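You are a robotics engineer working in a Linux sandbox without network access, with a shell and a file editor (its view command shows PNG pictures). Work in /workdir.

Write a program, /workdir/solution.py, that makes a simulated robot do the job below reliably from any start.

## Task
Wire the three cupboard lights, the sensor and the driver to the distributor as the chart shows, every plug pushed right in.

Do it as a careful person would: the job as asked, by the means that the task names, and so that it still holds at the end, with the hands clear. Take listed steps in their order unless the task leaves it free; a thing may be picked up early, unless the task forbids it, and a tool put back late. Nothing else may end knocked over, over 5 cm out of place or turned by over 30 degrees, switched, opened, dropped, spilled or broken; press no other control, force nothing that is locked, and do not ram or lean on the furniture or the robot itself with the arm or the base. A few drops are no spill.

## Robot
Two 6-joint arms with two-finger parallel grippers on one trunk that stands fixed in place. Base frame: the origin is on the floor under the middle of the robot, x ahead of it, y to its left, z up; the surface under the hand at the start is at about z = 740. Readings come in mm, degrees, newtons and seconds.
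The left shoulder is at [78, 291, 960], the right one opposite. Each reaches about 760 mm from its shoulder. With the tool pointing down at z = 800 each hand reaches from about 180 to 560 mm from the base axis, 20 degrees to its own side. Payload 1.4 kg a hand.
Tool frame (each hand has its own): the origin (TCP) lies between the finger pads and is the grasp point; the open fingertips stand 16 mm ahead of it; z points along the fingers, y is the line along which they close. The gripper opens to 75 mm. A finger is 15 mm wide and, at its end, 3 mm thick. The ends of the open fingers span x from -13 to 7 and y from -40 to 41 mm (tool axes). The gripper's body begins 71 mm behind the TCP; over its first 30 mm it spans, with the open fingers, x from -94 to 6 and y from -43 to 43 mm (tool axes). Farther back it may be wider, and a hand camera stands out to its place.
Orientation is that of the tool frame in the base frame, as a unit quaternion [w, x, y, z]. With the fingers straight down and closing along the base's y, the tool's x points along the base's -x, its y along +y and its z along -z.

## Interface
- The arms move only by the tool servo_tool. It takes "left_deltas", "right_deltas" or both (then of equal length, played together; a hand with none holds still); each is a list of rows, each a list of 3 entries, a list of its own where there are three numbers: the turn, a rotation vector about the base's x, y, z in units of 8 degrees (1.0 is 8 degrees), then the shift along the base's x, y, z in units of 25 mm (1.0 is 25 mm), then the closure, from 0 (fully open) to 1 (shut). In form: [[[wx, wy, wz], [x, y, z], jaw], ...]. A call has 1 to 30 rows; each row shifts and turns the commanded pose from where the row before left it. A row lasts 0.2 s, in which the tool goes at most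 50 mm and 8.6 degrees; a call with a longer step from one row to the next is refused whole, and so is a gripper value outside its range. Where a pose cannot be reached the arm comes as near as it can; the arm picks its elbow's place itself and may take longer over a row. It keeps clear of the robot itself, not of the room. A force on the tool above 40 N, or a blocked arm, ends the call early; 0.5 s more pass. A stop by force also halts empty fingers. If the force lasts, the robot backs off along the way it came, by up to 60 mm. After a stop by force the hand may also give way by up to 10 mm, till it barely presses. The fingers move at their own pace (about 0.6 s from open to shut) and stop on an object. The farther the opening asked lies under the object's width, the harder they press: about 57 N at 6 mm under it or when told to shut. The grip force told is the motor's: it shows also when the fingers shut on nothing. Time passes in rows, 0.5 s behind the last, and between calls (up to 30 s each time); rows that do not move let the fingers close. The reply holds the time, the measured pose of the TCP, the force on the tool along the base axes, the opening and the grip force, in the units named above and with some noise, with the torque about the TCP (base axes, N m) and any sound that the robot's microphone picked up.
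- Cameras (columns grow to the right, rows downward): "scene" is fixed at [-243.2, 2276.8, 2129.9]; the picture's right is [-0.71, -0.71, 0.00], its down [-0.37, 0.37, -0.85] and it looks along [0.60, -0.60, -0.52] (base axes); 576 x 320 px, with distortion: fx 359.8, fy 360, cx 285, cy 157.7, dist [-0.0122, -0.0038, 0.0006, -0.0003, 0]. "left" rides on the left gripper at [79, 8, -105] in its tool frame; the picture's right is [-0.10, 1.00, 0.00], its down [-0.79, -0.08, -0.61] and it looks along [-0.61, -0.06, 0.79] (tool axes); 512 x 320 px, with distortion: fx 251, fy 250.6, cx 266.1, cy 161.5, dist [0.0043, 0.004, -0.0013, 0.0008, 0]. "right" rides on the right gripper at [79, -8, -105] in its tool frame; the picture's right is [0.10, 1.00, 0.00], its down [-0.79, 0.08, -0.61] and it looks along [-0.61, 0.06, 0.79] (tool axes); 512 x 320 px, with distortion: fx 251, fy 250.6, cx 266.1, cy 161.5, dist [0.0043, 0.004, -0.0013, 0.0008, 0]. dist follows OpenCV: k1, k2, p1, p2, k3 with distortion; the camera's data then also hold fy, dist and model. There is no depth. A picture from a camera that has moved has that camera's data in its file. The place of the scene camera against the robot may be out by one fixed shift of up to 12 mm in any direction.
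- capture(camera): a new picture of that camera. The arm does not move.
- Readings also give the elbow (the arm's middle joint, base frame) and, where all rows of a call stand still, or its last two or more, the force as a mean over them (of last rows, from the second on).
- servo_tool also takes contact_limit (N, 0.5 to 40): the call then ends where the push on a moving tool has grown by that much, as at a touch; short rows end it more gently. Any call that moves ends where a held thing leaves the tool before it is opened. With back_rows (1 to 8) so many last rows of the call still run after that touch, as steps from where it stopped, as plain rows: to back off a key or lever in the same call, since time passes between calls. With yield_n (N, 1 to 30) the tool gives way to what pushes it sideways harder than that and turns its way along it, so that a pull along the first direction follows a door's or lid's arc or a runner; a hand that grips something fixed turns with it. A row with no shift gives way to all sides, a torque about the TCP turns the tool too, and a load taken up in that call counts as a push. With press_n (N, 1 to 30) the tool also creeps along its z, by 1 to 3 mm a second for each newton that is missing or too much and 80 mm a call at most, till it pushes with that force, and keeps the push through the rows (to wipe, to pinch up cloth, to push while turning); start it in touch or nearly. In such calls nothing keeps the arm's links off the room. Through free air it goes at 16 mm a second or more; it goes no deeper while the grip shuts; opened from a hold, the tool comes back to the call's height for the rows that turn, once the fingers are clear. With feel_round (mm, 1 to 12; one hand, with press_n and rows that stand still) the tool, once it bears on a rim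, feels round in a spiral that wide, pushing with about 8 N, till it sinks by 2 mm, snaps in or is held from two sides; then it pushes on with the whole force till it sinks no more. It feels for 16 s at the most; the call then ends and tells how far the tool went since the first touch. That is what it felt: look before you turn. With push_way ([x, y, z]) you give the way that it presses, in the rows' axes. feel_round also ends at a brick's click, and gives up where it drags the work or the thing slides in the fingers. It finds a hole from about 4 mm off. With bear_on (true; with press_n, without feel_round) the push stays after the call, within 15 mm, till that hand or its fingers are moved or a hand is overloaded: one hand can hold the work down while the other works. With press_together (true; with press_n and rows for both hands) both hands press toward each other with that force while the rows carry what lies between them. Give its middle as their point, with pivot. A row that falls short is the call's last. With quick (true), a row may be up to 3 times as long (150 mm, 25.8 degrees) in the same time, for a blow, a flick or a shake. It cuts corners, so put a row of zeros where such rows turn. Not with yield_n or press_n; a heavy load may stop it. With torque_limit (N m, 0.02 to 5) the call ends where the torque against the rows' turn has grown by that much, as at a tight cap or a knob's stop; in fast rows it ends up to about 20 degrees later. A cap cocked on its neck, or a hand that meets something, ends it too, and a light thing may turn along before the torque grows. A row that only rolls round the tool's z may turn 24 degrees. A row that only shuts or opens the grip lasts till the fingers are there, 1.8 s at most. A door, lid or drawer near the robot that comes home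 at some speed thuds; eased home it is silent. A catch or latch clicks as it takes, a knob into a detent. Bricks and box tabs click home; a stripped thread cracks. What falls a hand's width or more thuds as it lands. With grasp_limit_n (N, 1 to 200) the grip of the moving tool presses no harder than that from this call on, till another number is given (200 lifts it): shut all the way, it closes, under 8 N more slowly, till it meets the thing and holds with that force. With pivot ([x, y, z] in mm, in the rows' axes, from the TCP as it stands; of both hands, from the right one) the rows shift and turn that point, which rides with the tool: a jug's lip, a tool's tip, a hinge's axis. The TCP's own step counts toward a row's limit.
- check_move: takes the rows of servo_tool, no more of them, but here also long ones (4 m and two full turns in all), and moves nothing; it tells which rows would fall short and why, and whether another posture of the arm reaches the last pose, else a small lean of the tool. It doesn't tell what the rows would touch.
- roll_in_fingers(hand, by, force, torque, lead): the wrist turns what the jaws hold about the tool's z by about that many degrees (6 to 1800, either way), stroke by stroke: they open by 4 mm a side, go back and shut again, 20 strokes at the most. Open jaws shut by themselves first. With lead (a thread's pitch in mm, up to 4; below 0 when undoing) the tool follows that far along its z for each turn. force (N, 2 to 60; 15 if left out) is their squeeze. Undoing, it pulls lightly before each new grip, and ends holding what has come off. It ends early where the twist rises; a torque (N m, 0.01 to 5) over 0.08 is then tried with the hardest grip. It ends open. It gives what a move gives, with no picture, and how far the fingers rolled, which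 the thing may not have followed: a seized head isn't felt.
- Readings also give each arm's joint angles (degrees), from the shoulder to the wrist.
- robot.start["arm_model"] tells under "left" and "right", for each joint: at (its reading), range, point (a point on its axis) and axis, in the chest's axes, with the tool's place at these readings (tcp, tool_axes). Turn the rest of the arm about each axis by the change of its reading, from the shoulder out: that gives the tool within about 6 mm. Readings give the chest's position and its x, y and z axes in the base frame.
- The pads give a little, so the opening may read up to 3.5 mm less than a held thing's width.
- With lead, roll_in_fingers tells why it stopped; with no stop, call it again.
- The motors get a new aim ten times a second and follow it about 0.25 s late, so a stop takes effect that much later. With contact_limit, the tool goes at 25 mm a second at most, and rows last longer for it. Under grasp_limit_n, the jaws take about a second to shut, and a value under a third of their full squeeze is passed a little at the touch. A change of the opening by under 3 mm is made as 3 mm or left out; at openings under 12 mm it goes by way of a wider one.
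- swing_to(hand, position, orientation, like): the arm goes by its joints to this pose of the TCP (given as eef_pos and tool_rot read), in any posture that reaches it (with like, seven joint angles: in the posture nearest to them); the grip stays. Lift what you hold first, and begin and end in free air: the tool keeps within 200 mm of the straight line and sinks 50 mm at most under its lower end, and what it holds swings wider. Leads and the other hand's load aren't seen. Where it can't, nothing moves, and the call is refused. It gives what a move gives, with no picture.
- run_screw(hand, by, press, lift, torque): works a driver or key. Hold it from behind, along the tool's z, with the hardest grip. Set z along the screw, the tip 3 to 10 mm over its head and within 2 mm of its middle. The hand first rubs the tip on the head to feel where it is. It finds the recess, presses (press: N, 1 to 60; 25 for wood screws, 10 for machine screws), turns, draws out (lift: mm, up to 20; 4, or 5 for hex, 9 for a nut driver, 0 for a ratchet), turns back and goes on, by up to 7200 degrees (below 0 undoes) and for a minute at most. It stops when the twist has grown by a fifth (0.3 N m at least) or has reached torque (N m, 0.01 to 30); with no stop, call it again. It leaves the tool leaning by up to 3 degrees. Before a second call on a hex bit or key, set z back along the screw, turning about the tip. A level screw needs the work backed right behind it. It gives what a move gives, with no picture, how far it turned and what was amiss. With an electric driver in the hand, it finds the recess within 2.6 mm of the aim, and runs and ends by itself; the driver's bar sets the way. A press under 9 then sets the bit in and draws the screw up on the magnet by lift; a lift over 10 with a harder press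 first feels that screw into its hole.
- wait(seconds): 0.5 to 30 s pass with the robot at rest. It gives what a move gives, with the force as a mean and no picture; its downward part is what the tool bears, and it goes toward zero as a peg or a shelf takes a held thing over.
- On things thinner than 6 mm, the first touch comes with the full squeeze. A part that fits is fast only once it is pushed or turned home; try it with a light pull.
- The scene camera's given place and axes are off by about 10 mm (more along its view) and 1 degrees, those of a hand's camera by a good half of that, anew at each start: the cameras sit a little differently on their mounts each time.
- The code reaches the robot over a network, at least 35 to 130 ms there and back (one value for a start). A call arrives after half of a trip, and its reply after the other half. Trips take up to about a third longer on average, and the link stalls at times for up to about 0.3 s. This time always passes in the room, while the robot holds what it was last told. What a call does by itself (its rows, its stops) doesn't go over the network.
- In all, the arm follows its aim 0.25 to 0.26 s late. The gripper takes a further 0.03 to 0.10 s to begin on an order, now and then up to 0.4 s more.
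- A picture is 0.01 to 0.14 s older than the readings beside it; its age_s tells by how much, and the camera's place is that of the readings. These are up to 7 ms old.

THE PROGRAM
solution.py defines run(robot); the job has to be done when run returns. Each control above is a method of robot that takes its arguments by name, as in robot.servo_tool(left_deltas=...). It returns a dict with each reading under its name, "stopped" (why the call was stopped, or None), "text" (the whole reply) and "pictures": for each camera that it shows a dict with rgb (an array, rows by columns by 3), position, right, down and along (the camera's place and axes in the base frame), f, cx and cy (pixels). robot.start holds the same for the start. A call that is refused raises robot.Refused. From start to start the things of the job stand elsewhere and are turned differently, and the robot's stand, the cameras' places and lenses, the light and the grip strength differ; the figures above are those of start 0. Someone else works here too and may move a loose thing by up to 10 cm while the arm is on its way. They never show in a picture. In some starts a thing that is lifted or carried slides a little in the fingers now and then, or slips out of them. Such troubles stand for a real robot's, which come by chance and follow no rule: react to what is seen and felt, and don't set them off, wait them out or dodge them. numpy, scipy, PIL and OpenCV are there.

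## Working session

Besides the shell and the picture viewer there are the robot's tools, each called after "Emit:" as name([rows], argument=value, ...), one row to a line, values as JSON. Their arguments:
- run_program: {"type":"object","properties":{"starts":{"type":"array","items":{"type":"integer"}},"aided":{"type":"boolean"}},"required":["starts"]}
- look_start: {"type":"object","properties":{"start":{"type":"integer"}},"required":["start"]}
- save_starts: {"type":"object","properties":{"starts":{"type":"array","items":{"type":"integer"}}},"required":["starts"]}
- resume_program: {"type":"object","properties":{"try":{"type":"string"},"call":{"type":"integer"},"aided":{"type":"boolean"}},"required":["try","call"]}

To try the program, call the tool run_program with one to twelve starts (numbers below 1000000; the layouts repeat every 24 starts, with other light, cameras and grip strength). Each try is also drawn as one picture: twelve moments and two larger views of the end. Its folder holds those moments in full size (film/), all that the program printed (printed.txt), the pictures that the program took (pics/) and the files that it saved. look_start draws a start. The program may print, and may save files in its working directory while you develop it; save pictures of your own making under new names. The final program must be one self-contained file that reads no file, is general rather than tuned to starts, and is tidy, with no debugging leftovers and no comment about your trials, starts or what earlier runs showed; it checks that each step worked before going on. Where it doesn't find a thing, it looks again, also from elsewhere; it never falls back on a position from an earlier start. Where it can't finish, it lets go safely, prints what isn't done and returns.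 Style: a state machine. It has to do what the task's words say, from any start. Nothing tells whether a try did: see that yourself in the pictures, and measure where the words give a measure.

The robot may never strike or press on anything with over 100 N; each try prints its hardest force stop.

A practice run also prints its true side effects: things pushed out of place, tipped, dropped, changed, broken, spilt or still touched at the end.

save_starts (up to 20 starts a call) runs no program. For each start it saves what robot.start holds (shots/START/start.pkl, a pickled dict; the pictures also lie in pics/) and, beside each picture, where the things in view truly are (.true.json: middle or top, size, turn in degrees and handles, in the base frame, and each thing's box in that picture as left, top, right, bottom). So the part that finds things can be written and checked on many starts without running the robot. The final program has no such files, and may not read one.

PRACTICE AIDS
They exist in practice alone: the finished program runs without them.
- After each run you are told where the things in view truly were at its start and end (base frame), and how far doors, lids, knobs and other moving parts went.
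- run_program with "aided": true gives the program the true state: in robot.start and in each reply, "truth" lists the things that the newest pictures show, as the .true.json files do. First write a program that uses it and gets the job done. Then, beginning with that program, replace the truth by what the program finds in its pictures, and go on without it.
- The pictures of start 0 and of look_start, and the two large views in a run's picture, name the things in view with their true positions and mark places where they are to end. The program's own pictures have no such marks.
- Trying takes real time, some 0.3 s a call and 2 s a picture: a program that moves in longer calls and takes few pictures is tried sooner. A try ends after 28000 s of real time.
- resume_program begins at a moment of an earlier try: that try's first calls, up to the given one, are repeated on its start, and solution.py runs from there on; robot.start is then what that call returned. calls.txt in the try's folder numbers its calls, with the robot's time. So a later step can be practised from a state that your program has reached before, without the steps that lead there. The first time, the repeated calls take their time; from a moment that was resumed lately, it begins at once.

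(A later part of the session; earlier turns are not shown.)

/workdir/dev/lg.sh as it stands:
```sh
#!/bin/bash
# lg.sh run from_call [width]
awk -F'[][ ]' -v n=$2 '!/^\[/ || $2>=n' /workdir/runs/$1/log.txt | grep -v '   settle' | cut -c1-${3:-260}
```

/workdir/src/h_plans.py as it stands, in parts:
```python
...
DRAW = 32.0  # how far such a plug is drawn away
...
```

```bash
cd /workdir; cat src/z_job.py
```

```text
# ----------------------------------------------------------------------------------------------------------------
# The job
# ----------------------------------------------------------------------------------------------------------------

# Hand poses for the first look round, as (x, y on the arm's own side, z, heading to that side, tilt).
OVERVIEW = ((300, 330, 960, 0, -5), (330, 150, 980, 0, 10), (370, 220, 950, 0, 28), (380, 20, 950, -20, 22),
            (290, 60, 920, -30, 0))
SOCKETS = (*LAMPS, *TERMINALS.values())
LIFT, CARRY = 24.0, 52.0
FLEX = 0.35  # mm that the hand seems to advance for each newton that it pushes with
# How to try the pin, as (left, up) from the socket and a pitch; one that misses slides down the face.
PROBES = ((0.0, 0.8, 0.0), (0.0, 3.8, 0.0), (0.0, 1.5, 6.0), (2.2, 2.5, 0.0), (-2.2, 2.5, 0.0), (0.0, 1.5, -6.0),
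          (0.0, -2.0, 0.0), (0.0, 6.0, 3.0))
# Each push as (N, pitch, yaw): the hand rocks by these angles, and holds less hard, so that a canted pin straightens.
PUSHES = ((4, 0, 0), (7, 0, 0), (10, 3, 0), (13, 4, 0), (16, 5, 0), (16, 4, 2), (19, 4, -2), (22, 5, 0), (25, 3, 0))
STEADY_PUSH, PUSHING_GRIP, FULL_GRIP = 10.0, 27.0, 200.0  # N; harder pushes come as pulses
PULLS = (0.0, 5.0, 9.0, 13.0)
SEATED = 4.5  # a plug that is seen farther out of its socket than this is pushed again
SURE_PAIRING = 25.0
DETOUR = 5.0  # a direct plan that costs more than this is weighed against laying the plug down first
MOST_SETBACKS, MOST_RESEATS, MOST_STATES = 8, 2, 700


class State(enum.Enum):
    SURVEY = "find the board and calibrate the arms"
    CHART = "read the chart"
    SCAN = "find the loose plugs"
    CHOOSE = "choose the next plug"
    INSPECT = "look closely at the plug"
    DRAW = "draw the plug away from the board"
    PICK = "pick up the plug"
    LAY = "lay the plug down"
    GAUGE = "see how the plug sits in the fingers"
    INSERT = "plug it in"
    VERIFY = "check the sockets"
    RESEAT = "push a plug home again"
    RECOVER = "let go and get clear"
    FINISH = "withdraw"
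    DONE = "done"


class Job:
    """The state machine: each state's method does its step, checks it and returns the next state."""

    def __init__(self, robot):
        self.rig = Rig(robot)
        self.arms = self.rig.arms
        self.views = [View(robot.start["pictures"][arm.hand], arm) for arm in self.arms]
        self.board = self.wiring = self.table = None
        self.step = self.end = self.plan = self.grip = self.held = None
        self.is_due, self.opening = False, OPEN_GAP
        self.setbacks = self.doubts = 0

    def run(self, state=State.SURVEY):
        for count in itertools.count():
            note("==", state.name)  #DBG
            try:
                state = getattr(self, state.name.lower())()
            except Trouble as trouble:
                print(f"Could not {state.value}: {trouble}.")
                note("TROUBLE", state.name, trouble)  #DBG
                self.setbacks += 1
                state = (State.DONE if state is State.FINISH else State.FINISH if self.setbacks > MOST_SETBACKS + 2
                         else State.RECOVER)
            if state is State.DONE:
                return self.report()
            if state is State.CHOOSE and count > MOST_STATES:
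                state = State.FINISH

    def report(self):
        if not self.wiring:
            print("Not done: nothing is wired.")
            return
        undone = [end.colour for end in self.wiring.ends if end.socket is None or not end.snapped]
        print(f"Not done: these plugs are not right in: {', '.join(undone)}." if undone else "Done: all nine plugs are in.")

    # Looking

    def behold(self, ahead, left, height, swing, tilt, distance, arms=None):
        """A view of a place in the board's frame, by the arm on that side if it can, or None."""
        point = self.board.place(ahead, left, height)
        arms = arms or sorted(self.arms, key=lambda arm: -arm.side * point[1])
        return self.rig.behold(arms, point, self.board.heading + swing, tilt, distance)

    def vary(self, spread):
        """An offset that differs after each setback, so that a second look comes from elsewhere."""
        return spread * math.sin(2.4 * (self.setbacks + self.doubts))

    def look_round(self, arm):
        """Views of the table with open fingers, from which the camera's mount is found."""
        arm.set_gap(FULL_GAP)
        views = []
        for x, y, z, heading, tilt in OVERVIEW:
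            self.rig.reach(arm, vec(x + self.vary(20.0), arm.side * (y + self.vary(40.0)), z),
                           tool_axes(arm.side * heading + self.vary(12.0), tilt))
            views.append(self.rig.look(arm))
        groups = [views] + [list(group) for group in itertools.combinations(views, 2)]
        if arm.eye is arm.told_eye and not any(find_mount(arm, group) for group in groups):
            raise Trouble(f"the {arm.hand} fingertips do not stand out in the pictures")
        return views

    def survey(self):
        views = self.views[:2] + [view for arm in self.arms for view in self.look_round(arm)]
        survey = Survey(self.arms)
        for view in views:
            view.update()
            survey.add(view)
        survey.fit()
        self.board, likeness = Board.find(views)
        note("board", self.board.origin, self.board.heading, likeness)  #DBG
        if likeness < 0.4:
            raise Trouble("the board is not in sight")
        for arm in self.arms[::-1]:
            arm.set_gap(0.0)
            sights = [(-65, left, SOCKET_HEIGHT, 0, 30, 183) for left in (260, 130, 0, -100)]
            sights += [(-120, -50, TABLE, -85, 20, 235), (-100, 80, TABLE, -50, 20, 235), (-95, 285, TABLE, 45, 20, 235),
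                       (-120, 380, TABLE, 80, 20, 235), (-190, 300, TABLE, 0, 0, 235), (-150, 80, TABLE, 0, 0, 235)]
            for ahead, left, height, swing, tilt, distance in sights:
                view = self.behold(ahead, 30.0 + arm.side * left, height, arm.side * swing, tilt, distance, [arm])
                if view:
                    views.append(view)
                    survey.add(view)
        agreeing = survey.fit()
        sighted = self.board.refine(views, SOCKETS)
        note("survey", agreeing, sighted, *[arm.model for arm in self.arms])  #DBG
        if min(agreeing) < 150 or sighted < 8:
            raise Trouble("too few marks and sockets are seen")
        self.views = views
        return State.CHART

    def chart(self):
        readings = []
        for arm in self.arms:
            arm.set_gap(FULL_GAP)
        for left, swing, tilt, distance in ((220, 0, 52, 450), (205, 10, 58, 400), (240, -10, 55, 420), (220, 20, 50, 470)):
            view = self.behold(195.0, left + self.vary(40.0), TABLE + 110.0, swing + self.vary(8.0), tilt, distance)
            reading = view and read_chart(view, self.board, self.views)
            note("chart", reading)  #DBG
            if reading and reading in readings:
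                self.wiring = Wiring(self.board, reading)
                return State.SCAN
            readings.append(reading)
        raise Trouble("no two readings agree")

    def scan(self):
        spots = [(-65, 370), (-180, 370), (-180, 160), (-65, 160), (-65, -50), (-180, -50), (-180, -260), (-65, -260)]
        for arm in self.arms:
            arm.set_gap(0.0)
        views = [self.behold(ahead + self.vary(15.0), left + self.vary(35.0), TABLE, self.vary(15.0), 0.0, 235.0)
                 for ahead, left in (spots[::-1] if self.arms[0] in self.rig.parked else spots)]
        self.table = Scan([view for view in views if view], self.board)
        self.wiring.update(self.table)
        return State.CHOOSE

    # Deciding

    def choose(self):
        if not self.wiring.loose():
            return State.VERIFY
        steps, margin = self.wiring.steps()
        note("margin", margin, self.wiring.misfit[np.triu_indices(6, 1)].round())  #DBG
        if (margin < SURE_PAIRING or not all(step.end.in_sight for step in steps)) and self.doubts < 2:
            self.doubts += 1
            return State.SCAN
        self.step = next((step for step in steps if self.wiring.is_in_the_way(step, steps[0])), steps[0])
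        self.end, self.is_due = self.step.end, self.step is steps[0]
        if not self.end.in_sight:
            raise Trouble(f"a {self.end.colour} plug is not in sight")
        self.make_plan()
        return State.INSPECT

    def planner(self, plug):
        end, board = self.end, self.board
        loose = [other.plug for other in self.wiring.loose() if other is not end and other.in_sight]
        seated = [seat(board, other.colour, other.socket) for other in self.wiring.seated() if other is not end]
        return Planner(self.arms, board, plug, self.step.socket, loose, seated, end.failures, end.droop)

    def places(self, planner, stow):
        """Where the chosen plug could be laid down, given where the other end of its lead is."""
        other, arches = self.step.other, set(itertools.chain(*self.wiring.circuits)) - {self.step.socket}
        if other is None or other.socket is not None:
            return planner.places(self.table, self.board.place(-45.0, self.step.other_socket, TABLE), True, arches, stow)
        return planner.places(self.table, other.plug.place(-HALF_LENGTH - TAIL) if other.in_sight else None, False, arches, stow)

    def make_plan(self, sure=True):
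        end, planner = self.end, self.planner(self.end.plug)
        self.plan = cheapest([planner.direct(end.plug)] if self.is_due and sure else [])
        if self.plan.cost > DETOUR:
            grips, drawing = list(planner.grips()), cheapest(planner.drawings())
            detour = planner.detour(grips, self.places(planner, stow=end.colour != WHITE and not self.is_due))
            self.plan = detour if detour.cost + 1.0 < self.plan.cost else self.plan
            self.plan = drawing if not self.plan or drawing.cost < cheapest(grips).cost else self.plan
        if not self.plan:
            raise Trouble(f"no hand can take the {end.colour} plug")
        p, g = self.plan, self.plan.grip  #DBG
        note("plan", end.colour, self.board.local(end.plug.centre)[:2].round(), round(end.plug.heading), "to", self.step.socket, g.arm.hand, "cost", round(p.cost, 1), "z", g.tool[:, 2], "rev" * int(g.tool[1, 1] < 0), "DRAWING" * (g.hold is END_TO_END), "along", round(g.hold.along), "roll", p.lean[1], "goal", p.goal and (self.board.local(p.goal.centre)[:2].round().tolist(), round(p.goal.heading)))  #DBG

    def look_closely(self):
        """Renews the chosen plug's pose from a near view by the arm that is to handle it."""
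        end, grip = self.end, self.plan.grip
        grip.arm.set_gap(OPEN_GAP)
        view = self.rig.behold([grip.arm], end.plug.centre, heading_of(grip.pose(end.plug)[1][:, 1]) - 90.0, 3.0, 205.0)
        if view:
            near = [plug for plug in Scan([view], self.board).plugs(end.colour, end.plug.centre, 45.0)
                    if plug.fit > 0.8 * LEAST_FIT[end.colour] and norm(plug.centre - end.plug.centre) < 30.0]
            note("inspect", [((p.centre - end.plug.centre) @ end.plug.axes, round(wrap(p.heading - end.plug.heading), 1), round(float(p.fit), 2), round(float(p.surety), 2)) for p in near])  #DBG
            if not near:
                raise Trouble(f"the {end.colour} plug is not where it was")
            end.see(min(near, key=lambda plug: norm(plug.centre - end.plug.centre) - 10.0 * plug.fit))

    def inspect(self):
        self.look_closely()
        self.make_plan(sure=self.end.plug.surety > 0.6 or self.end.handled > 2)
        return State.DRAW if self.plan.grip.hold is END_TO_END else State.PICK

    # Handling

    def close_on(self, gap=0.0):
        """Sets the open fingers about the chosen plug as planned, and closes them to this gap."""
        rig, grip, plug = self.rig, self.plan.grip, self.end.plug
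        arm, (tcp, tool) = grip.arm, grip.pose(plug)
        self.end.failures[grip.hold] += 1
        self.opening = max(grip.hold.gap, OPEN_GAP)
        arm.set_gap(grip.hold.gap)
        rig.reach(arm, tcp + 19.0 * UP, tool)
        rig.move(arm, (tcp + 13.0 * UP, tool), speed=5.0)
        rig.settle(arm, tcp + 13.0 * UP, tool, (1.8, 1.0, 2.5), plug.axes)
        rig.move(arm, (tcp, tool), speed=3.5)
        note("down", (arm.true_pose()[0] - tcp) @ plug.axes, arm.force)  #DBG
        if arm.true_pose()[0][2] < tcp[2] + 6.0 or arm.force[2] < 3.0:
            rig.settle(arm, tcp, tool, (3.0, 2.0, 0.9), plug.axes, nudges=3)
        if arm.true_pose()[0][2] > tcp[2] + 3.5:
            raise Trouble("something lies under the fingers")
        rig.grip(arm, gap)
        note("shut", (arm.true_pose()[0] - tcp) @ plug.axes, np.degrees(rotvec_of(arm.true_pose()[1] @ tool.T)), arm.gap, arm.force)  #DBG

    def take_hold(self):
        grip = self.plan.grip
        if not grip.is_holding():
            raise Trouble("the fingers did not close on the plug alone")
        self.grip = self.held = grip.closed(*grip.arm.true_pose(), self.end.plug)

    def draw(self):
        end, arm = self.end, self.plan.grip.arm
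        self.close_on(2 * HALF_LENGTH - 4.0)
        at, rot = arm.true_pose()
        self.rig.tow(arm, (at + self.plan.goal.centre - end.plug.centre + 3.0 * UP, rot), speed=5.0)
        note("drawn", arm.gap, arm.force)  #DBG
        if arm.gap < 2 * HALF_LENGTH - 2.5:
            raise Trouble("the fingers did not keep it")
        end.plug.centre = self.plan.goal.centre
        self.let_go(arm)
        return State.CHOOSE

    def pick(self):
        self.close_on()
        self.take_hold()
        self.lift()
        self.end.failures.clear()
        self.end.handled += 1
        return State.LAY if self.plan.goal else State.GAUGE

    def lift(self):
        """Raises the held plug, drawing it back from under whatever may lie on its nose and away from the board."""
        arm, plug = self.grip.arm, self.grip.below(self.end.plug)
        at, rot = arm.true_pose()
        shift = -18.0 * level(plug.heading)
        shift -= max(0.0, self.board.local(plug.centre + shift)[0] + 35.0) * self.board.axes[:, 0]
        shift *= arm.strain(at + shift + LIFT * UP, rot) < math.inf
        self.rig.tow(arm, (at + 0.2 * shift + 7.0 * UP, rot), (at + shift + LIFT * UP, rot), speed=9.0)
        self.grip.check()

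    def put_down(self, grip, goal):
        arm = grip.arm
        tcp, tool = grip.pose(goal)
        at, rot = arm.true_pose()
        over = tcp + LIFT * UP - 25.0 * level(goal.heading)
        rise = min(norm(over - at) / 4.0, CARRY - LIFT) * UP
        self.rig.tow(arm, (at + rise, rot), (over + rise, tool), (over, tool), speed=15.0)
        grip.check()
        self.rig.move(arm, (tcp + 6.0 * UP, tool), (tcp - 0.5 * UP, tool), speed=6.0)
        self.end.plug = grip.below(self.end.plug)
        self.let_go(arm)

    def let_go(self, arm):
        self.grip = None
        self.rig.grip(arm, max(arm.gap, self.opening))
        at, rot = arm.true_pose()
        if at[2] < CRUISE:
            self.rig.move(arm, (vec(at[:2], CRUISE), rot), speed=14.0)

    def lay(self):
        self.put_down(self.grip, self.plan.goal)
        return State.CHOOSE if self.is_due else State.SCAN

    # Plugging in

    def gauge(self):
        rig, end, grip = self.rig, self.end, self.grip
        toward = math.copysign(1.0, self.step.other_socket - self.step.socket)
        upright = 8.0 - math.degrees(math.atan2(grip.tool[0, 2], -grip.tool[2, 2]))
        poses = [grip.pose(seat(self.board, end.colour, self.step.socket + toward * left, SOCKET_HEIGHT + up, 95.0,
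                                (upright + pitch, self.plan.lean[1])))
                 for pitch in (0.0, 12.0) for left, up in ((35, 20), (10, 10), (-15, 20), (-40, 10))]
        poses = [pose for pose in poses if grip.arm.strain(*pose) < math.inf][:2]
        if not poses:
            raise Trouble("the hand cannot show it to its camera")
        at, rot = grip.arm.true_pose()
        views = []
        for way in ([(at + (CARRY - LIFT) * UP, rot), poses[0]], poses[-1:]):
            rig.tow(grip.arm, *way, speed=15.0)
            grip.check()
            views.append(rig.look(grip.arm))
        pitch, rise = sit_in_hand(views, self.board, grip, end.colour)
        self.held, end.droop = grip.tipped(pitch, rise), -pitch
        return State.INSERT

    def line_up(self, out, left=0.0, up=0.0):
        """The hand's pose with the held plug so far out of its socket, and so far off the socket's axis."""
        return self.held.pose(seat(self.board, self.end.colour, self.step.socket + left, SOCKET_HEIGHT + up, out, self.plan.lean))

    def insert(self):
        rig, end, arm, pin = self.rig, self.end, self.held.arm, PIN[self.end.colour]
        *probe, pitch = PROBES[end.misses % len(PROBES)]
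        planner = self.planner(end.plug)
        self.plan = next(filter(None, (planner.way_in(self.held, pitch + skew) for skew in (0, -4, 4, -8, 8))), None)
        if not self.plan:
            raise Trouble("it sits askew in the fingers")
        rig.tow(arm, self.line_up(60.0, 26.0 * arm.side, 24.0), self.line_up(32.0, 26.0 * arm.side, 16.0), speed=12.0)
        offset = self.socket_offset(rig.look(arm)) + probe
        rig.move(arm, self.line_up(pin + 18.0, offset[0], 12.0), self.line_up(pin + 10.0, *offset), speed=10.0)
        rig.move(arm, self.line_up(pin + 5.0, *offset), speed=3.0)
        rig.settle(arm, *self.line_up(pin + 5.0, *offset), (1.8, 0.5, 0.5), self.board.axes,
                   self.held.point(HALF_LENGTH + pin), nudges=8)
        self.held.check()
        note("probe", probe, self.plan.lean)  #DBG
        return self.drive_home(offset)

    def drive_home(self, offset):
        """Pushes the plug in and lets go of it if it snaps home or sticks; else draws it back for another try."""
        end = self.end
        end.snapped = self.push(offset)
        if end.snapped or not self.draw_back():
            end.socket, end.step, self.doubts = self.step.socket, self.step, 0
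            self.let_go(self.held.arm)
            return State.SCAN if end.snapped and self.wiring.loose() else State.VERIFY
        end.socket, end.misses = None, end.misses + 1
        if end.misses % 4 == 0:
            raise Trouble("the plug does not go home")
        return State.GAUGE

    def way_left(self, offset, force=0.0):
        """How far the held plug seems to be from home, as (out, left, up), while the hand pushes with this force."""
        (at, rot), (tcp, tool) = self.held.arm.true_pose(), self.line_up(0.0, *offset)
        tip = self.held.point(HALF_LENGTH + PIN[self.end.colour])
        return (at + rot @ tip - tcp - tool @ tip) @ self.board.axes * [-1, 1, 1] + [FLEX * force, 0, 0]

    def socket_offset(self, view):
        """How far (left, up) the open sockets near the plug's own are seen from where they are reckoned to be."""
        filled = [end.socket for end in self.wiring.ends]
        near = [left for left in SOCKETS if left not in filled and abs(left - self.step.socket) < 100.0]
        sightings = self.board.sightings(view, near, 4.0)
        note("offsets", [(left, (seen - [left, SOCKET_HEIGHT]).round(1)) for left, seen in sightings])  #DBG
        weights = [1.0 / (1.0 + abs(left - self.step.socket) / 30.0) for left, _ in sightings]
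        return sum((weight * (seen - [left, SOCKET_HEIGHT]) for weight, (left, seen) in zip(weights, sightings)),
                   np.zeros(2)) / (0.25 + sum(weights))

    def push(self, offset):
        """Feeds the pin into the socket and pushes ever harder until the plug snaps home. Tells whether it did."""
        rig, arm = self.rig, self.held.arm
        tcp, tool = self.line_up(0.0, *offset)
        tip, ahead = self.held.point(HALF_LENGTH + PIN[self.end.colour]), self.board.axes[:, 0]
        rig.heard, steady, stopped = "", 1.5, None
        rig.squeeze(arm, PUSHING_GRIP)
        rig.move(arm, (tcp, tool), speed=2.0)
        for force, pitch, yaw in PUSHES:
            out, *aside = self.way_left(offset, 0.0 if stopped else steady)
            note("  push", steady, self.way_left(offset, 0.0 if stopped else steady), arm.force, rig.heard)  #DBG
            astray = out < -5.0 or norm(aside) > 6.5 or (out > 14.0 and force > STEADY_PUSH)
            if "snap" in rig.heard or astray or "force" in str(stopped):
                break
            note("  shove", force)  #DBG
            steady, rock = min(force, STEADY_PUSH), turn(self.board.axes @ np.radians([0.0, pitch, yaw]))
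            peak, one_way, other_way = [rig.loaded(arm, spin @ tool, tip, force * ahead) for spin in (np.eye(3), rock, rock.T)]
            pulse = [peak, one_way, peak, other_way, peak] if pitch else []
            stopped = rig.ramp(arm, *pulse, *[rig.loaded(arm, tool, tip, steady * ahead)] * 2)
        rig.ramp(arm, rig.loaded(arm, tool, tip, 0.0 * ahead), pace=4.0)
        rig.squeeze(arm, FULL_GRIP)
        note("  eased", self.way_left(offset), arm.force, arm.gap, rig.heard)  #DBG
        return "snap" in rig.heard

    def draw_back(self):
        """Pulls the held plug back from its socket, harder if it sticks. Tells whether it came."""
        rig, arm, back = self.rig, self.held.arm, -self.board.axes[:, 0]
        (at, rot), tool, tip = arm.true_pose(), self.line_up(0.0)[1], self.held.point(HALF_LENGTH)
        start = at + rot @ tip
        rig.move(arm, (at + 20.0 * back, rot), speed=4.0)
        for force in PULLS:
            if force:
                rig.ramp(arm, *[rig.loaded(arm, tool, tip, force * back)] * 2)
            at, rot = arm.true_pose()
            note("  pull", force, (at + rot @ tip - start) @ self.board.axes, arm.force)  #DBG
            if (at + rot @ tip - start) @ back > 8.0 + FLEX * force:
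                return True
        rig.ramp(arm, rig.loaded(arm, tool, tip, 0.0 * back), pace=4.0)
        return False

    def way_out(self, end):
        """How far a plug is seen to stand out of its socket; if it seems to, the middle one of three looks counts."""
        outs = []
        for swing, tilt in ((0.0, 0.0), (25.0, -8.0), (-25.0, 4.0)):
            view = self.behold(-27.0, end.socket, SOCKET_HEIGHT, swing + self.vary(8.0), tilt, 180.0)
            outs += [sit_in_socket(view, self.board, end.colour, end.socket)] if view else []
            if outs and outs[0] <= SEATED:
                break
        return np.median(outs) if outs else 0.0

    def verify(self):
        for arm in self.arms:
            arm.set_gap(0.0)
        for end in sorted(self.wiring.seated(), key=lambda end: (end.snapped, -end.socket)):
            if end.reseats < MOST_RESEATS and not (end.snapped and self.wiring.loose()):
                out = self.way_out(end)
                if out > SEATED or not end.snapped:
                    end.plug = seat(self.board, end.colour, end.socket, out=min(out, 8.0))
                    self.end, self.step = end, end.step
                    return State.RESEAT
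        return State.SCAN if self.wiring.loose() else State.FINISH

    def reseat(self):
        end = self.end
        end.reseats, end.droop = end.reseats + 1, 0.0
        self.plan = cheapest(self.planner(end.plug).entries[BODY_HOLDS[0]])
        if not self.plan:
            raise Trouble("no hand can reach it")
        end.plug.axes = frame(self.board.heading, *self.plan.lean)
        self.close_on()
        if self.plan.grip.arm.gap < 9.0:
            self.wiring.unseat(end)
        self.take_hold()
        return self.drive_home(np.zeros(2))

    # Ending

    def recover(self):
        grip, self.grip = self.grip, None
        if grip and grip.is_holding():
            self.lay_aside(grip)
        for arm in self.arms:
            if arm not in self.rig.parked:
                self.let_go(arm)
        if self.setbacks > MOST_SETBACKS:
            return State.FINISH
        return State.SCAN if self.wiring else State.CHART if len(self.views) > 2 else State.SURVEY

    def lay_aside(self, grip):
        """Draws the held plug back from the board and lays it on a clear spot, unless it lies on the table already."""
        at, rot = grip.arm.true_pose()
        if (at + rot @ grip.point(0.0))[2] > TABLE + 12.0:
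            back = min(LAID + 5.0 - self.board.local(grip.below(self.end.plug).centre)[0], 0.0)
            self.rig.follow(grip.arm, self.rig.path(grip.arm, [(at + back * self.board.axes[:, 0], rot)], 5.0))
            grip.check()
            planner = self.planner(grip.below(self.end.plug))
            self.put_down(grip, planner.detour([Plan(0.0, grip)], self.places(planner, stow=False)).goal or planner.plug)

    def finish(self):
        for arm in self.arms:
            self.rig.park(arm)
        return State.DONE


def run(robot):
    Job(robot).run()
```

```bash
cd /workdir
cat src/h_plans.py src/j_wiring.py
```

```text
# ----------------------------------------------------------------------------------------------------------------
# Plans: how to take a plug, and where to lay it down first if no hand can bring it to its socket as it lies
# ----------------------------------------------------------------------------------------------------------------

OPEN_GAP = 22.0
STOWED, LAID = -45.0, -68.0  # how far ahead a plug may be put down
ARCH = -140.0  # the cable of a seated plug hangs over the table up to here
# Where the fingertips may take a plug: how far along it, how high over the table, how wide open, at what cost.
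Hold = collections.namedtuple("Hold", "along height gap cost")
BODY_HOLDS = (Hold(-3.0, 3.0, OPEN_GAP, 0.0), Hold(-7.0, 4.8, OPEN_GAP, 0.6), Hold(2.0, 4.8, OPEN_GAP, 0.8))
CABLE_HOLD = Hold(-35.0, 0.7, 15.0, 4.0)
END_TO_END = Hold(0.0, 4.9, 36.0, 4.5)  # pinches the corners of a plug that lies along the plate
DRAW = 32.0  # how far such a plug is drawn away
CAMERA_BOX = np.array(list(itertools.product((63.0, 95.0), (-26.0, 26.0), (-121.0, -89.0))))


@functools.lru_cache(maxsize=None)
def hand_points(gap):
    """Points all over the fingers, the gripper's body and the camera, in the tool frame."""
    return np.array([a + part * (b - a) for piece in finger_slices(gap) + [CAMERA_BOX]
                     for a, b in itertools.combinations(piece, 2) for part in (0.0, 0.15, 0.35, 0.65, 1.0)])


def seat(board, colour, left, height=SOCKET_HEIGHT, out=0.0, lean=(0.0, 0.0)):
    """A plug with its pin in line with a socket, so far out of it, and leaning by a pitch and a roll."""
    axes = frame(board.heading, *lean)
    return Plug(colour, board.place(PIN[colour] - out, left, height) - (HALF_LENGTH + PIN[colour]) * axes[:, 0], axes)


class Grip:
    """A way to hold a plug: the pose of an arm's tool in the plug's frame."""

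    def __init__(self, arm, tcp, tool, hold):
        self.arm, self.tcp, self.tool, self.hold = arm, tcp, tool, hold

    @classmethod
    def astride(cls, arm, tool, hold, side=0.0):
        """The grip with the fingertips on both sides of a lying plug."""
        tips = np.array([(x, y * hold.gap, FINGERTIP[2]) for x in (FINGER[0][1], FINGER_BACK) for y in (-0.5, 0.5)]) @ tool.T
        return cls(arm, vec(hold.along, side, hold.height - HALF_WIDTH) - vec(tips.mean(0)[:2], tips[:, 2].min()), tool, hold)

    def closed(self, tcp, tool, plug):
        """The grip that comes of shutting the fingers in this pose, which centre and straighten the plug."""
        ahead = plug.axes[:, 0] @ tool * [1, 0, 1]
        ahead, side = ahead / norm(ahead), vec(0, np.sign(self.tool[1, 1]), 0)
        axes = np.array([ahead, side, np.cross(ahead, side)])
        return Grip(self.arm, axes @ ((tcp - plug.centre) @ tool * [1, 0, 1]), axes, self.hold)

    def tipped(self, pitch, rise=0.0):
        """The same grip on a plug that sits with its nose raised by pitch and its middle by rise."""
        spin = frame(0.0, pitch)
        return Grip(self.arm, (self.tcp - rise * UP) @ spin, spin.T @ self.tool, self.hold)

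    def is_holding(self):
        """Whether the fingers stand as far apart as a cable is thick, or a plug across its faces or its edges."""
        gap = self.arm.gap
        return 0.4 < gap < 9.0 if self.hold is CABLE_HOLD else 10.5 < gap < 13.6 or 15.8 < gap < 17.8

    def check(self):
        if not self.is_holding():
            raise Trouble("the plug has slipped out")

    def pose(self, plug):
        return plug.place(*self.tcp), plug.axes @ self.tool

    def point(self, along):
        """A point on the plug's axis in the tool frame."""
        return (vec(along, 0, 0) - self.tcp) @ self.tool

    def below(self, plug):
        """The plug in the hand as it would lie on the table straight below."""
        tcp, tool = self.arm.true_pose()
        return Plug(plug.colour, vec((tcp + tool @ self.point(0.0))[:2], TABLE + HALF_WIDTH),
                    frame(heading_of(tool @ self.tool[0])), plug.fit, plug.surety)


class Plan:
    """Take a plug with a grip, then lay it down as goal shows or, with no goal, plug it in with this lean."""

    def __init__(self, cost, grip, lean=(0.0, 0.0), goal=None):
        self.cost, self.grip, self.lean, self.goal = cost, grip, lean, goal

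    def __bool__(self):
        return bool(self.cost < math.inf)


def cheapest(plans):
    return min(plans, key=lambda plan: plan.cost, default=Plan(math.inf, None))


def distance(points, plug, below=0.0, cable=0.0):
    """How near these points come to a plug with so much of its cable, or to the space that reaches so far below."""
    along, left, up = ((points - plug.centre) @ plug.axes).T
    radius = np.interp(-along - HALF_LENGTH, (2.0, 3.0, TAIL), (HALF_WIDTH, 4.0, 3.0))
    return np.maximum.reduce([along - HALF_LENGTH - 2.0, -along - HALF_LENGTH - TAIL - cable, np.abs(left) - radius,
                              up - radius, -up - radius - below]).min()


class Planner:
    """Finds plans for one plug among the other plugs, loose and seated. It shuns the holds that have failed."""

    def __init__(self, arms, board, plug, socket, loose, seated, failures, droop):
        self.arms, self.board, self.plug, self.socket = arms, board, plug, socket
        self.loose, self.seated, self.droop = loose, seated, droop
        self.costs = {hold: hold.cost + 2.5 * failures[hold] for hold in (*BODY_HOLDS, CABLE_HOLD, END_TO_END)}

    def entries(self):
        return {hold: list(self.ways_in(hold)) for hold in BODY_HOLDS}

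    def strain(self, grip, plug):
        """A cost for holding a plug in this pose; infinite where the arm or the room does not allow it."""
        tcp, tool = grip.pose(plug)
        local = hand_points(round(grip.hold.gap))
        points = tcp + local @ tool.T
        margin = 0.04 * (FINGERTIP[2] - local[:, 2])
        loose, seated = [[other for other in plugs if norm(other.centre - tcp) < 150.0] for plugs in (self.loose, self.seated)]
        if (self.board.clearance(points) < margin).any() or any(distance(points, other, 35.0, 3.0) < 1.5 for other in seated):
            return math.inf
        crowding = sum(np.interp(distance(points, other), (0.0, 2.0, 5.0), (15.0, 2.5, 0.0)) for other in loose)
        crowding += sum(2.5 * (distance(points, other, 35.0, 20.0) < 1.0) for other in seated)
        return grip.arm.strain(tcp, tool) + crowding

    def way_in(self, grip, pitch=0.0):
        """The best roll with which a grip can push the plug, pitched by so much, into its socket."""
        best = cheapest([])
        for roll in (0, -12, 12, -24, 24):
            if best.cost > 1.2 + abs(roll) / 20.0:
                ends = [seat(self.board, self.plug.colour, self.socket, out=out, lean=(pitch, roll)) for out in (0.0, 35.0)]
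                best = cheapest([best, Plan(max(self.strain(grip, end) for end in ends) + abs(roll) / 10.0, grip, (pitch, roll))])
        return best

    def ways_in(self, hold):
        """The grips in which an arm can take the plug to its socket, given that its nose will hang down."""
        for arm, tilt in itertools.product(self.arms, (26, 18, 34, 10)):
            grip = Grip.astride(arm, tool_axes(0.0, tilt), hold)
            plan = self.way_in(grip.tipped(-self.droop, self.droop / 5.0))
            if plan:
                yield Plan(plan.cost + abs(tilt + self.droop - 31.0) / 20.0, grip, plan.lean)

    def direct(self, plug, holds=BODY_HOLDS):
        """The best plan that takes a plug from this pose straight to the socket."""
        return cheapest(Plan(way.cost + self.costs[hold] + self.strain(way.grip, plug), way.grip, way.lean)
                        for hold in holds for way in self.entries[hold])

    def grips(self):
        """The grips that can lift the plug, whichever way round, as plans without a goal."""
        for hold, arm, spin in itertools.product((*BODY_HOLDS, CABLE_HOLD), self.arms, (0, 180)):
            for tilt, roll in itertools.product((10, -10, 30, 42), (0, -14, 14)):
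                grip = Grip.astride(arm, tool_axes(spin, tilt, roll), hold)
                yield Plan(self.costs[hold] + abs(tilt - 10) / 30.0 + abs(roll) / 10.0 + self.strain(grip, self.plug), grip)

    def drawings(self):
        """For a plug that lies by the plate: the plans that pinch it end to end and draw it off sideways."""
        if on_table(self.board.local(self.plug.centre), 25.0):
            return
        for arm, way, tilt in itertools.product(self.arms, (-1.0, 1.0), (40, 30, 48)):
            grip = Grip.astride(arm, tool_axes(90.0 * way, tilt), END_TO_END, -2.0 * way)
            goal = Plug(self.plug.colour, self.plug.place(0.0, -DRAW * way), self.plug.axes)
            if on_table(self.board.local(goal.centre), 22.0):
                strain = max(self.strain(grip, self.plug), arm.strain(*grip.pose(goal)))
                yield Plan(self.costs[END_TO_END] + abs(tilt - 40) / 20.0 + strain, grip, goal=goal)

    def places(self, scan, anchor, taut, arches, stow):
        """Poses to lay the plug down in, each with a cost for the cable's bend, its pull and what lies there.

        The arches are the sockets of other leads. To stow the plug is to lay it close before its own socket.
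        """
        board, plug = self.board, self.plug
        grid = board.plan(0.0, TABLE_LEFT, TABLE + 3.0, (130, 475), 2.0)
        clutter = np.clip(scan.picture(grid)[0].max(2) - 0.25, 0.0, 1.0)
        footprint = np.meshgrid(np.arange(-24.0, 30.0, 3.0), np.arange(-18.0, 19.0, 3.0))
        needed = wrap(board.heading - plug.heading)
        for angle in [0.0, *np.copysign(np.arange(20.0, abs(needed) + 10.0, 15.0), needed)]:
            chord = 110.0 * np.sinc(angle / 360.0)
            natural = plug.centre - 110.0 * level(plug.heading) + chord * level(plug.heading + angle / 2)
            middle = board.place(STOWED - 1.0, self.socket, plug.centre[2]) if stow else natural
            bend = abs(needed - angle) / 40.0 if stow else abs(angle) / 60.0
            for shift in itertools.product(np.arange(-7, 8) * (10.0 if stow else 20.0), repeat=2):
                goal = Plug(plug.colour, middle + board.axes @ vec(shift, 0.0), frame(plug.heading + angle))
                local = board.local(goal.centre)
                stretch = -math.inf if anchor is None else norm(goal.place(-HALF_LENGTH - TAIL - 25.0) - anchor) + 25.0
                stretch -= CABLE[plug.colour]
                if local[0] < (STOWED if stow else LAID) and on_table(local, 40.0) and not (taut and stretch > -25.0):
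                    rows, columns = grid.cell(goal.place(*footprint))
                    covered = (local[0] > ARCH) * sum(max(60.0 - abs(local[1] - left), 0.0) for left in arches) / 8.0
                    yield (norm(shift) / 35.0 + bend + covered + max(stretch, 0.0) / 60.0
                           + 40.0 * lookup(clutter, columns, rows).mean()
                           + 5.0 * any(norm(other.centre - goal.centre) < 40.0 for other in self.loose)), goal

    def detour(self, plans, places):
        """A plan that lays the plug where it can go on to its socket, or else on the way to such a place."""
        plans = sorted(filter(None, plans), key=lambda plan: plan.cost)
        plans = [plan for arm, way in itertools.product(self.arms, (-1, 1)) for plan in
                 [each for each in plans if each.grip.arm is arm and way * each.grip.tool[1, 1] > 0][:3]]
        closed = [plan.grip.closed(*plan.grip.pose(self.plug), self.plug) for plan in plans]

        def carry(cost, goal):
            return cheapest(Plan(cost + plan.cost + self.strain(grip, goal), plan.grip, goal=goal)
                            for plan, grip in zip(plans, closed))

        best, least = cheapest([]), cheapest(plans).cost
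        places = sorted(places, key=lambda place: place[0])
        for cost, goal in places:
            if cost + least >= best.cost - 1.0:
                break
            plan = carry(cost, goal)
            if plan.cost < best.cost:
                spring = math.copysign(5.0 + abs(wrap(goal.heading - self.plug.heading)) / 6.0, wrap(goal.heading - self.board.heading))
                plan.cost += max(self.direct(Plug(goal.colour, goal.centre, frame(goal.heading + angle)), BODY_HOLDS[:1]).cost
                                 for angle in (0.0, spring))
                best = cheapest([best, plan])
        if best:
            return best
        stage = self.board.place(-110.0, self.socket)
        places = [(0.3 * cost + norm(goal.centre - stage) / 40.0 + abs(wrap(goal.heading - self.board.heading)) / 20.0, goal)
                  for cost, goal in places if norm(goal.centre - self.plug.centre) > 30.0]
        return next(filter(None, (carry(*place) for place in sorted(places, key=lambda place: place[0]))), best)
# ----------------------------------------------------------------------------------------------------------------
# The wiring: which plugs belong to one lead, and which socket each of them is to go to
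# ----------------------------------------------------------------------------------------------------------------

LEAST_FIT = {WHITE: 0.8, BLACK: 0.55, RED: 0.8}
# One piece of the work: an end, the socket that it goes to, and the same for its lead's other end (None at the driver).
Step = collections.namedtuple("Step", "end socket other other_socket")


class End:
    """One end of a lead: its plug as last seen, or the socket that it sits in."""

    def __init__(self, colour):
        self.colour, self.plug, self.socket, self.step = colour, None, None, None
        self.in_sight, self.snapped, self.droop = False, False, DROOP
        self.handled, self.misses, self.reseats, self.failures = 0, 0, 0, collections.Counter()

    def see(self, plug):
        """Takes a new sighting of the plug, weighing its direction against the one that was known."""
        if self.plug and norm(self.plug.centre - plug.centre) < 30.0:
            plug.surety += 0.6 * self.plug.surety * (plug.axes[:, 0] @ self.plug.axes[:, 0])
        self.plug, self.in_sight = plug if plug.surety >= 0 else plug.reversed(), True


def pairings(items):
    """All ways to split the items into pairs."""
    if not items:
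        yield []
    for k in range(1, len(items)):
        for rest in pairings(items[1:k] + items[k + 1:]):
            yield [(items[0], items[k])] + rest


class Wiring:
    """What is known of the five leads."""

    def __init__(self, board, chart):
        self.board = board
        self.circuits = sorted(((TERMINALS[chart[lamp]], lamp) for lamp in LAMPS), reverse=True)
        self.ends = [End(colour) for colour in [WHITE] * 6 + [BLACK] * 2 + [RED]]
        self.misfit = np.full((6, 6), 0.5 * WORST_MISFIT)

    def loose(self, colour=None):
        return [end for end in self.ends if end.socket is None and colour in (None, end.colour)]

    def seated(self):
        return [end for end in self.ends if end.socket is not None]

    def unseat(self, end):
        print(f"A {end.colour} plug has come out of its socket.")
        note("OUT", end.socket)  #DBG
        end.plug, end.socket = Plug(end.colour, self.board.place(-60.0, end.socket, TABLE), np.eye(3)), None
        end.snapped = False

    def update(self, scan):
        """Recognises the loose plugs in a new scan and follows the white cables between them."""
        for colour in COLOURS:
            found = [plug for plug in scan.plugs(colour) if plug.fit > LEAST_FIT[colour]]
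            tails = {end: scan.tail(seat(self.board, colour, end.socket)) for end in self.ends
                     if end.colour == colour and end.socket is not None}
            if len(found) > len(self.loose(colour)) and min(tails.values(), default=0.0) < 0.0:
                self.unseat(min(tails, key=tails.get))
            ends = self.loose(colour)
            note("scan", colour, len(ends), [(self.board.local(p.centre)[:2].round().tolist(), round(p.heading), round(float(p.fit), 1), round(float(p.surety), 1)) for p in found[:len(ends) + 1]])  #DBG
            found = found[:len(ends)]
            moved = [[math.sqrt(norm(end.plug.centre - plug.centre) + 0.5 * min(abs(wrap(end.plug.heading - plug.heading)), 60.0))
                      if end.plug else 9.0 for plug in found] for end in ends]
            for end in ends:
                end.in_sight = False
            for row, column in zip(*optimize.linear_sum_assignment(np.reshape(moved, (len(ends), len(found))))):
                ends[row].see(found[column])
        seen = [k for k, end in enumerate(self.ends[:6]) if end.socket is None and end.in_sight]
        if len(seen) > 1:
            misfits = scan.misfits([self.ends[k].plug for k in seen])
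            traced = misfits.min(1) < 0.6 * WORST_MISFIT
            self.misfit[np.ix_(seen, seen)] += 0.5 * (traced | traced[:, None]) * (misfits - self.misfit[np.ix_(seen, seen)])

    def where(self, end):
        """Where an end is, as (ahead, left)."""
        if end.socket is not None:
            return vec(0.0, end.socket)
        return self.board.local(end.plug.centre)[:2] if end.plug else vec(TABLE_FRONT, 0.0)

    def share_out(self, leads, circuits):
        """Gives each circuit a lead, as a step for each of its ends; empty if the seated ends do not allow it.

        The leads that lie nearer to the board get the earlier circuits, so that none ends under those wired before it.
        """
        options = []
        for order, flips in itertools.product(itertools.permutations(leads), itertools.product((1, -1), repeat=len(leads))):
            shares = [[Step(lead[::flip][k], circuit[k], lead[::flip][1 - k], circuit[1 - k]) for k in (0, 1)]
                      for lead, flip, circuit in zip(order, flips, circuits)]
            if all(step.end.socket in (None, step.socket) for share in shares for step in share):
                options.append((sum(rank * self.where(step.end)[0] + (self.where(step.end)[1] - step.socket) ** 2 / 5000.0
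                                    for rank, share in enumerate(shares) for step in share), shares))
        return min(options, key=lambda option: option[0], default=(math.inf, []))[1]

    def steps(self):
        """The steps that are left, in their order, and by how much the white plugs' pairing beats the next best.

        The lights' terminals go first, from the left, and then the lights, from the right: so no lead has to be
        carried over one that lies on it. The sensor follows, and the driver is last.
        """
        options = []
        for pairs in pairings(list(range(6))):
            shares = self.share_out([[self.ends[k] for k in pair] for pair in pairs], self.circuits)
            if shares:
                options.append((sum(self.misfit[pair] for pair in pairs), shares))
        (cost, lights), (next_cost, _), *_ = sorted(options + [(math.inf, [])], key=lambda option: option[0])
        terminals, lamps = zip(*lights)
        steps = [*terminals, *sorted(lamps, key=lambda step: step.socket),
                 *self.share_out([self.ends[6:8]], [(TERMINALS["S"], SENSOR)])[0],
                 Step(self.ends[8], TERMINALS["IN"], None, DRIVER)]
        return [step for step in steps if step.end.socket is None], next_cost - cost

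    def is_in_the_way(self, step, first):
        """Whether a step's plug would be covered or shut out from its socket by the cable of the first step."""
        ahead, left = self.where(step.end)
        if step.end in (first.end, first.other) or not step.end.in_sight or step.end.handled > 1:
            return False
        if step.end.colour == WHITE:
            return ahead > ARCH and abs(left - first.socket) < 40.0
        enclosed = (step.socket - first.socket) * (step.socket - first.other_socket) < 0
        return enclosed and (left - first.socket) * np.sign(step.socket - first.socket) < 35.0
```

```bash
cd /workdir; dev/lg.sh 025_start98 0 220 | head -70
```

```text
[0 0s] == SURVEY
[11 12s] tips [[202.4, 143.8], [341.0, 133.0]] [ 4.67 -2.22  0.47] [np.float64(0.23), np.float64(0.23)]
[22 25s] tips [[196.9, 139.0], [334.0, 151.5]] [6.83 0.38 2.61] [np.float64(0.43), np.float64(0.43)]
[22 25s] board [492.  -79.9   0. ] -1.0 0.7463961
[63 88s] board [488.49 -77.77   0.  ] -0.66 [-3.55  2.06  0.01 -0.61] 150 137 0.27
[63 88s] board [488.47 -77.78   0.  ] -0.66 [-0.01 -0.01 -0.   -0.6 ] 148 135 0.27
[63 88s] board [488.48 -77.78   0.  ] -0.66 [ 0.  -0.  -0.  -0.6] 148 135 0.27
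[63 88s] survey [2361, 1816] 135 [ 0.58 -1.1   1.27 -4.49 -1.29 -1.35  0.01  0.2   1.9   2.93  0.62 -0.1   0.5  -1.87  2.68] [-0.87 -1.3   0.23 -2.34 -0.85  0.21  0.43  0.3   1.92  3.45  0.9   0.08  0.34  1.34  0.68]
[63 88s] == CHART
[65 92s]    lamp 297.0 [ 1.   -0.89  0.17  0.08  0.1 ] [-0.23  0.02  0.21]
[65 92s]    digit [0.7  0.78 0.95 0.66]
[65 92s]    lamp 213.0 [-0.87  1.    0.28 -0.09 -0.1 ] [ 0.29  0.18 -0.47]
[65 92s]    digit [0.96 0.64 0.73 0.64]
[65 92s]    lamp -223.0 [ 0.05  0.47  0.98 -0.04 -0.02] [-0.08  0.19 -0.11]
[65 92s]    digit [0.61 0.57 0.63 0.95]
[65 92s] chart {297.0: '3', 213.0: '1', -223.0: '4'}
[67 94s]    lamp 297.0 [ 1.   -0.9   0.16  0.11  0.12] [-0.23  0.02  0.21]
[67 94s]    digit [0.7  0.78 0.96 0.65]
[67 94s]    lamp 213.0 [-0.87  1.    0.29 -0.11 -0.13] [ 0.29  0.18 -0.47]
[67 94s]    digit [0.95 0.64 0.74 0.67]
[67 94s]    lamp -223.0 [ 0.03  0.46  0.98 -0.03 -0.05] [-0.08  0.19 -0.11]
[67 94s]    digit [0.6  0.57 0.64 0.95]
[67 94s] chart {297.0: '3', 213.0: '1', -223.0: '4'}
[67 94s] == SCAN
[84 114s] scan white 6 [([-109.0, -58.0], -101, 2.1, 1.2), ([-24.0, 403.0], 79, 2.0, 1.3), ([-174.0, -64.0], -101, 1.9, 1.5), ([-121.0, -130.0], -90, 1.9, 1.3), ([-88.0, 394.0], 82, 1.8, 1.3), ([-142.0, 335.0], 94, 1.3, 
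[84 114s] scan black 2 [([-90.0, 238.0], 114, 1.4, 1.0), ([-15.0, -51.0], -71, 0.6, 0.0)]
[84 114s] scan red 1 [([-133.0, -225.0], 148, 1.8, 1.6)]
[84 114s] == CHOOSE
[84 114s] margin 7.1897934163665695 [52. 38. 52. 36. 52. 52. 52. 52. 52. 52. 29. 52. 52. 26. 52.]
[84 114s] == SCAN
[101 135s] scan white 6 [([-88.0, 394.0], 82, 2.1, 1.5), ([-174.0, -64.0], -101, 1.9, 1.5), ([-108.0, -58.0], -101, 1.9, 1.2), ([-122.0, -131.0], -89, 1.9, 1.5), ([-24.0, 403.0], 78, 1.9, 1.1), ([-142.0, 335.0], 92, 1.5,
[101 135s] scan black 2 [([-90.0, 238.0], 118, 1.4, 1.0), ([-15.0, -46.0], -76, 0.8, 0.3)]
[101 135s] scan red 1 [([-131.0, -225.0], 150, 1.6, 1.8)]
[101 135s] == CHOOSE
[101 135s] margin 4.593075192561997 [61. 31. 61. 34. 61. 61. 61. 61. 61. 61. 27. 61. 61. 20. 61.]
[101 135s] == SCAN
[118 156s] scan white 6 [([-121.0, -129.0], -89, 1.9, 1.1), ([-109.0, -58.0], -103, 1.9, 1.1), ([-173.0, -65.0], -100, 1.7, 1.4), ([-89.0, 394.0], 80, 1.7, 1.3), ([-139.0, 335.0], 94, 1.7, 1.2), ([-25.0, 403.0], 79, 1.7,
[118 156s] scan black 2 [([-89.0, 237.0], 114, 1.4, 0.7), ([-14.0, -47.0], -76, 0.7, 0.0)]
[118 156s] scan red 1 [([-133.0, -225.0], 147, 1.5, 1.7)]
[118 156s] == CHOOSE
[118 156s] margin 13.332347506881945 [66. 45. 66. 35. 66. 66. 66. 66. 66. 66. 22. 66. 66. 18. 66.]
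[118 156s] plan black [-14. -47.] -76 to 80.0 right cost 4.6 z [ 0.    0.64 -0.77]  DRAWING along 0 roll 0.0 goal ([-45.0, -55.0], -76)
[118 156s] == INSPECT
[120 160s] inspect [(array([0.87, 0.75, 0.  ]), 0.5, 1.07, 0.78)]
[120 160s] plan black [-13. -48.] -76 to 80.0 right cost 4.6 z [ 0.    0.64 -0.77]  DRAWING along 0 roll 0.0 goal ([-44.0, -56.0], -76)
[120 160s] == DRAW
[124 168s] down [-0.26 -0.67  0.3 ] [ 0.1 -0.5  1.7]
[125 169s] shut [-0.43 -0.56  0.3 ] [ 0.06 -0.2   0.1 ] 25.8 [ 0.1 -1.6  1.2]
[126 171s] drawn 25.8 [ 2.5  0.4 -2.6]
[128 175s] == CHOOSE
[128 175s] margin 13.332347506881945 [66. 45. 66. 35. 66. 66. 66. 66. 66. 66. 22. 66. 66. 18. 66.]
[128 175s] plan black [-44. -56.] -76 to 80.0 right cost 3.2 z [ 0.17  0.   -0.98]   along -3 roll 0.0 goal ([-46.0, 110.0], 4)
[128 175s] == INSPECT
[130 179s] inspect [(array([0.31, 2.47, 0.  ]), -5.5, 1.77, 1.5)]
[130 179s] plan black [-42. -56.] -81 to 80.0 right cost 2.7 z [ 0.17  0.   -0.98]   along -3 roll 0.0 goal ([-66.0, 110.0], -1)
[130 179s] == PICK
[134 186s] down [-0.57  0.34  0.54] [-0.5 -0.3  0.9]
[135 187s] shut [-0.26  0.26  0.16] [-0.03 -0.03  0.03] 11.9 [-0.2 -0.1  1.9]
[136 190s] == LAY
[140 204s] == SCAN
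[157 224s] scan white 6 [([-109.0, -58.0], -101, 1.9, 1.0), ([-121.0, -130.0], -91, 1.8, 1.1), ([-173.0, -65.0], -103, 1.7, 1.5), ([-89.0, 395.0], 82, 1.7, 1.0), ([-139.0, 337.0], 96, 1.6, 1.0), ([-25.0, 403.0], 79, 1.6,
[157 224s] scan black 2 [([-66.0, 101.0], -168, 1.3, 0.0), ([-81.0, 270.0], 123, 1.2, 0.6)]
[157 224s] scan red 1 [([-133.0, -226.0], 148, 1.6, 1.7)]
[157 224s] == CHOOSE
[157 224s] margin 20.79505555830478 [66. 57. 68. 39. 68. 68. 68. 68. 68. 68. 20. 68. 68. 21. 68.]
[157 224s] plan white [-109.  -58.] -101 to 48.0 left cost 0.3 z [ 0.44  0.   -0.9 ]   along -3 roll 0 goal None
[157 224s] == INSPECT
[160 231s] inspect [(array([9.74, 4.82, 0.  ]), -1.0, 2.04, 1.17)]
[160 231s] plan white [-106.  -69.] -102 to 48.0 left cost 0.5 z [ 0.56  0.   -0.83]   along -3 roll 0 goal None
[160 231s] == PICK
```

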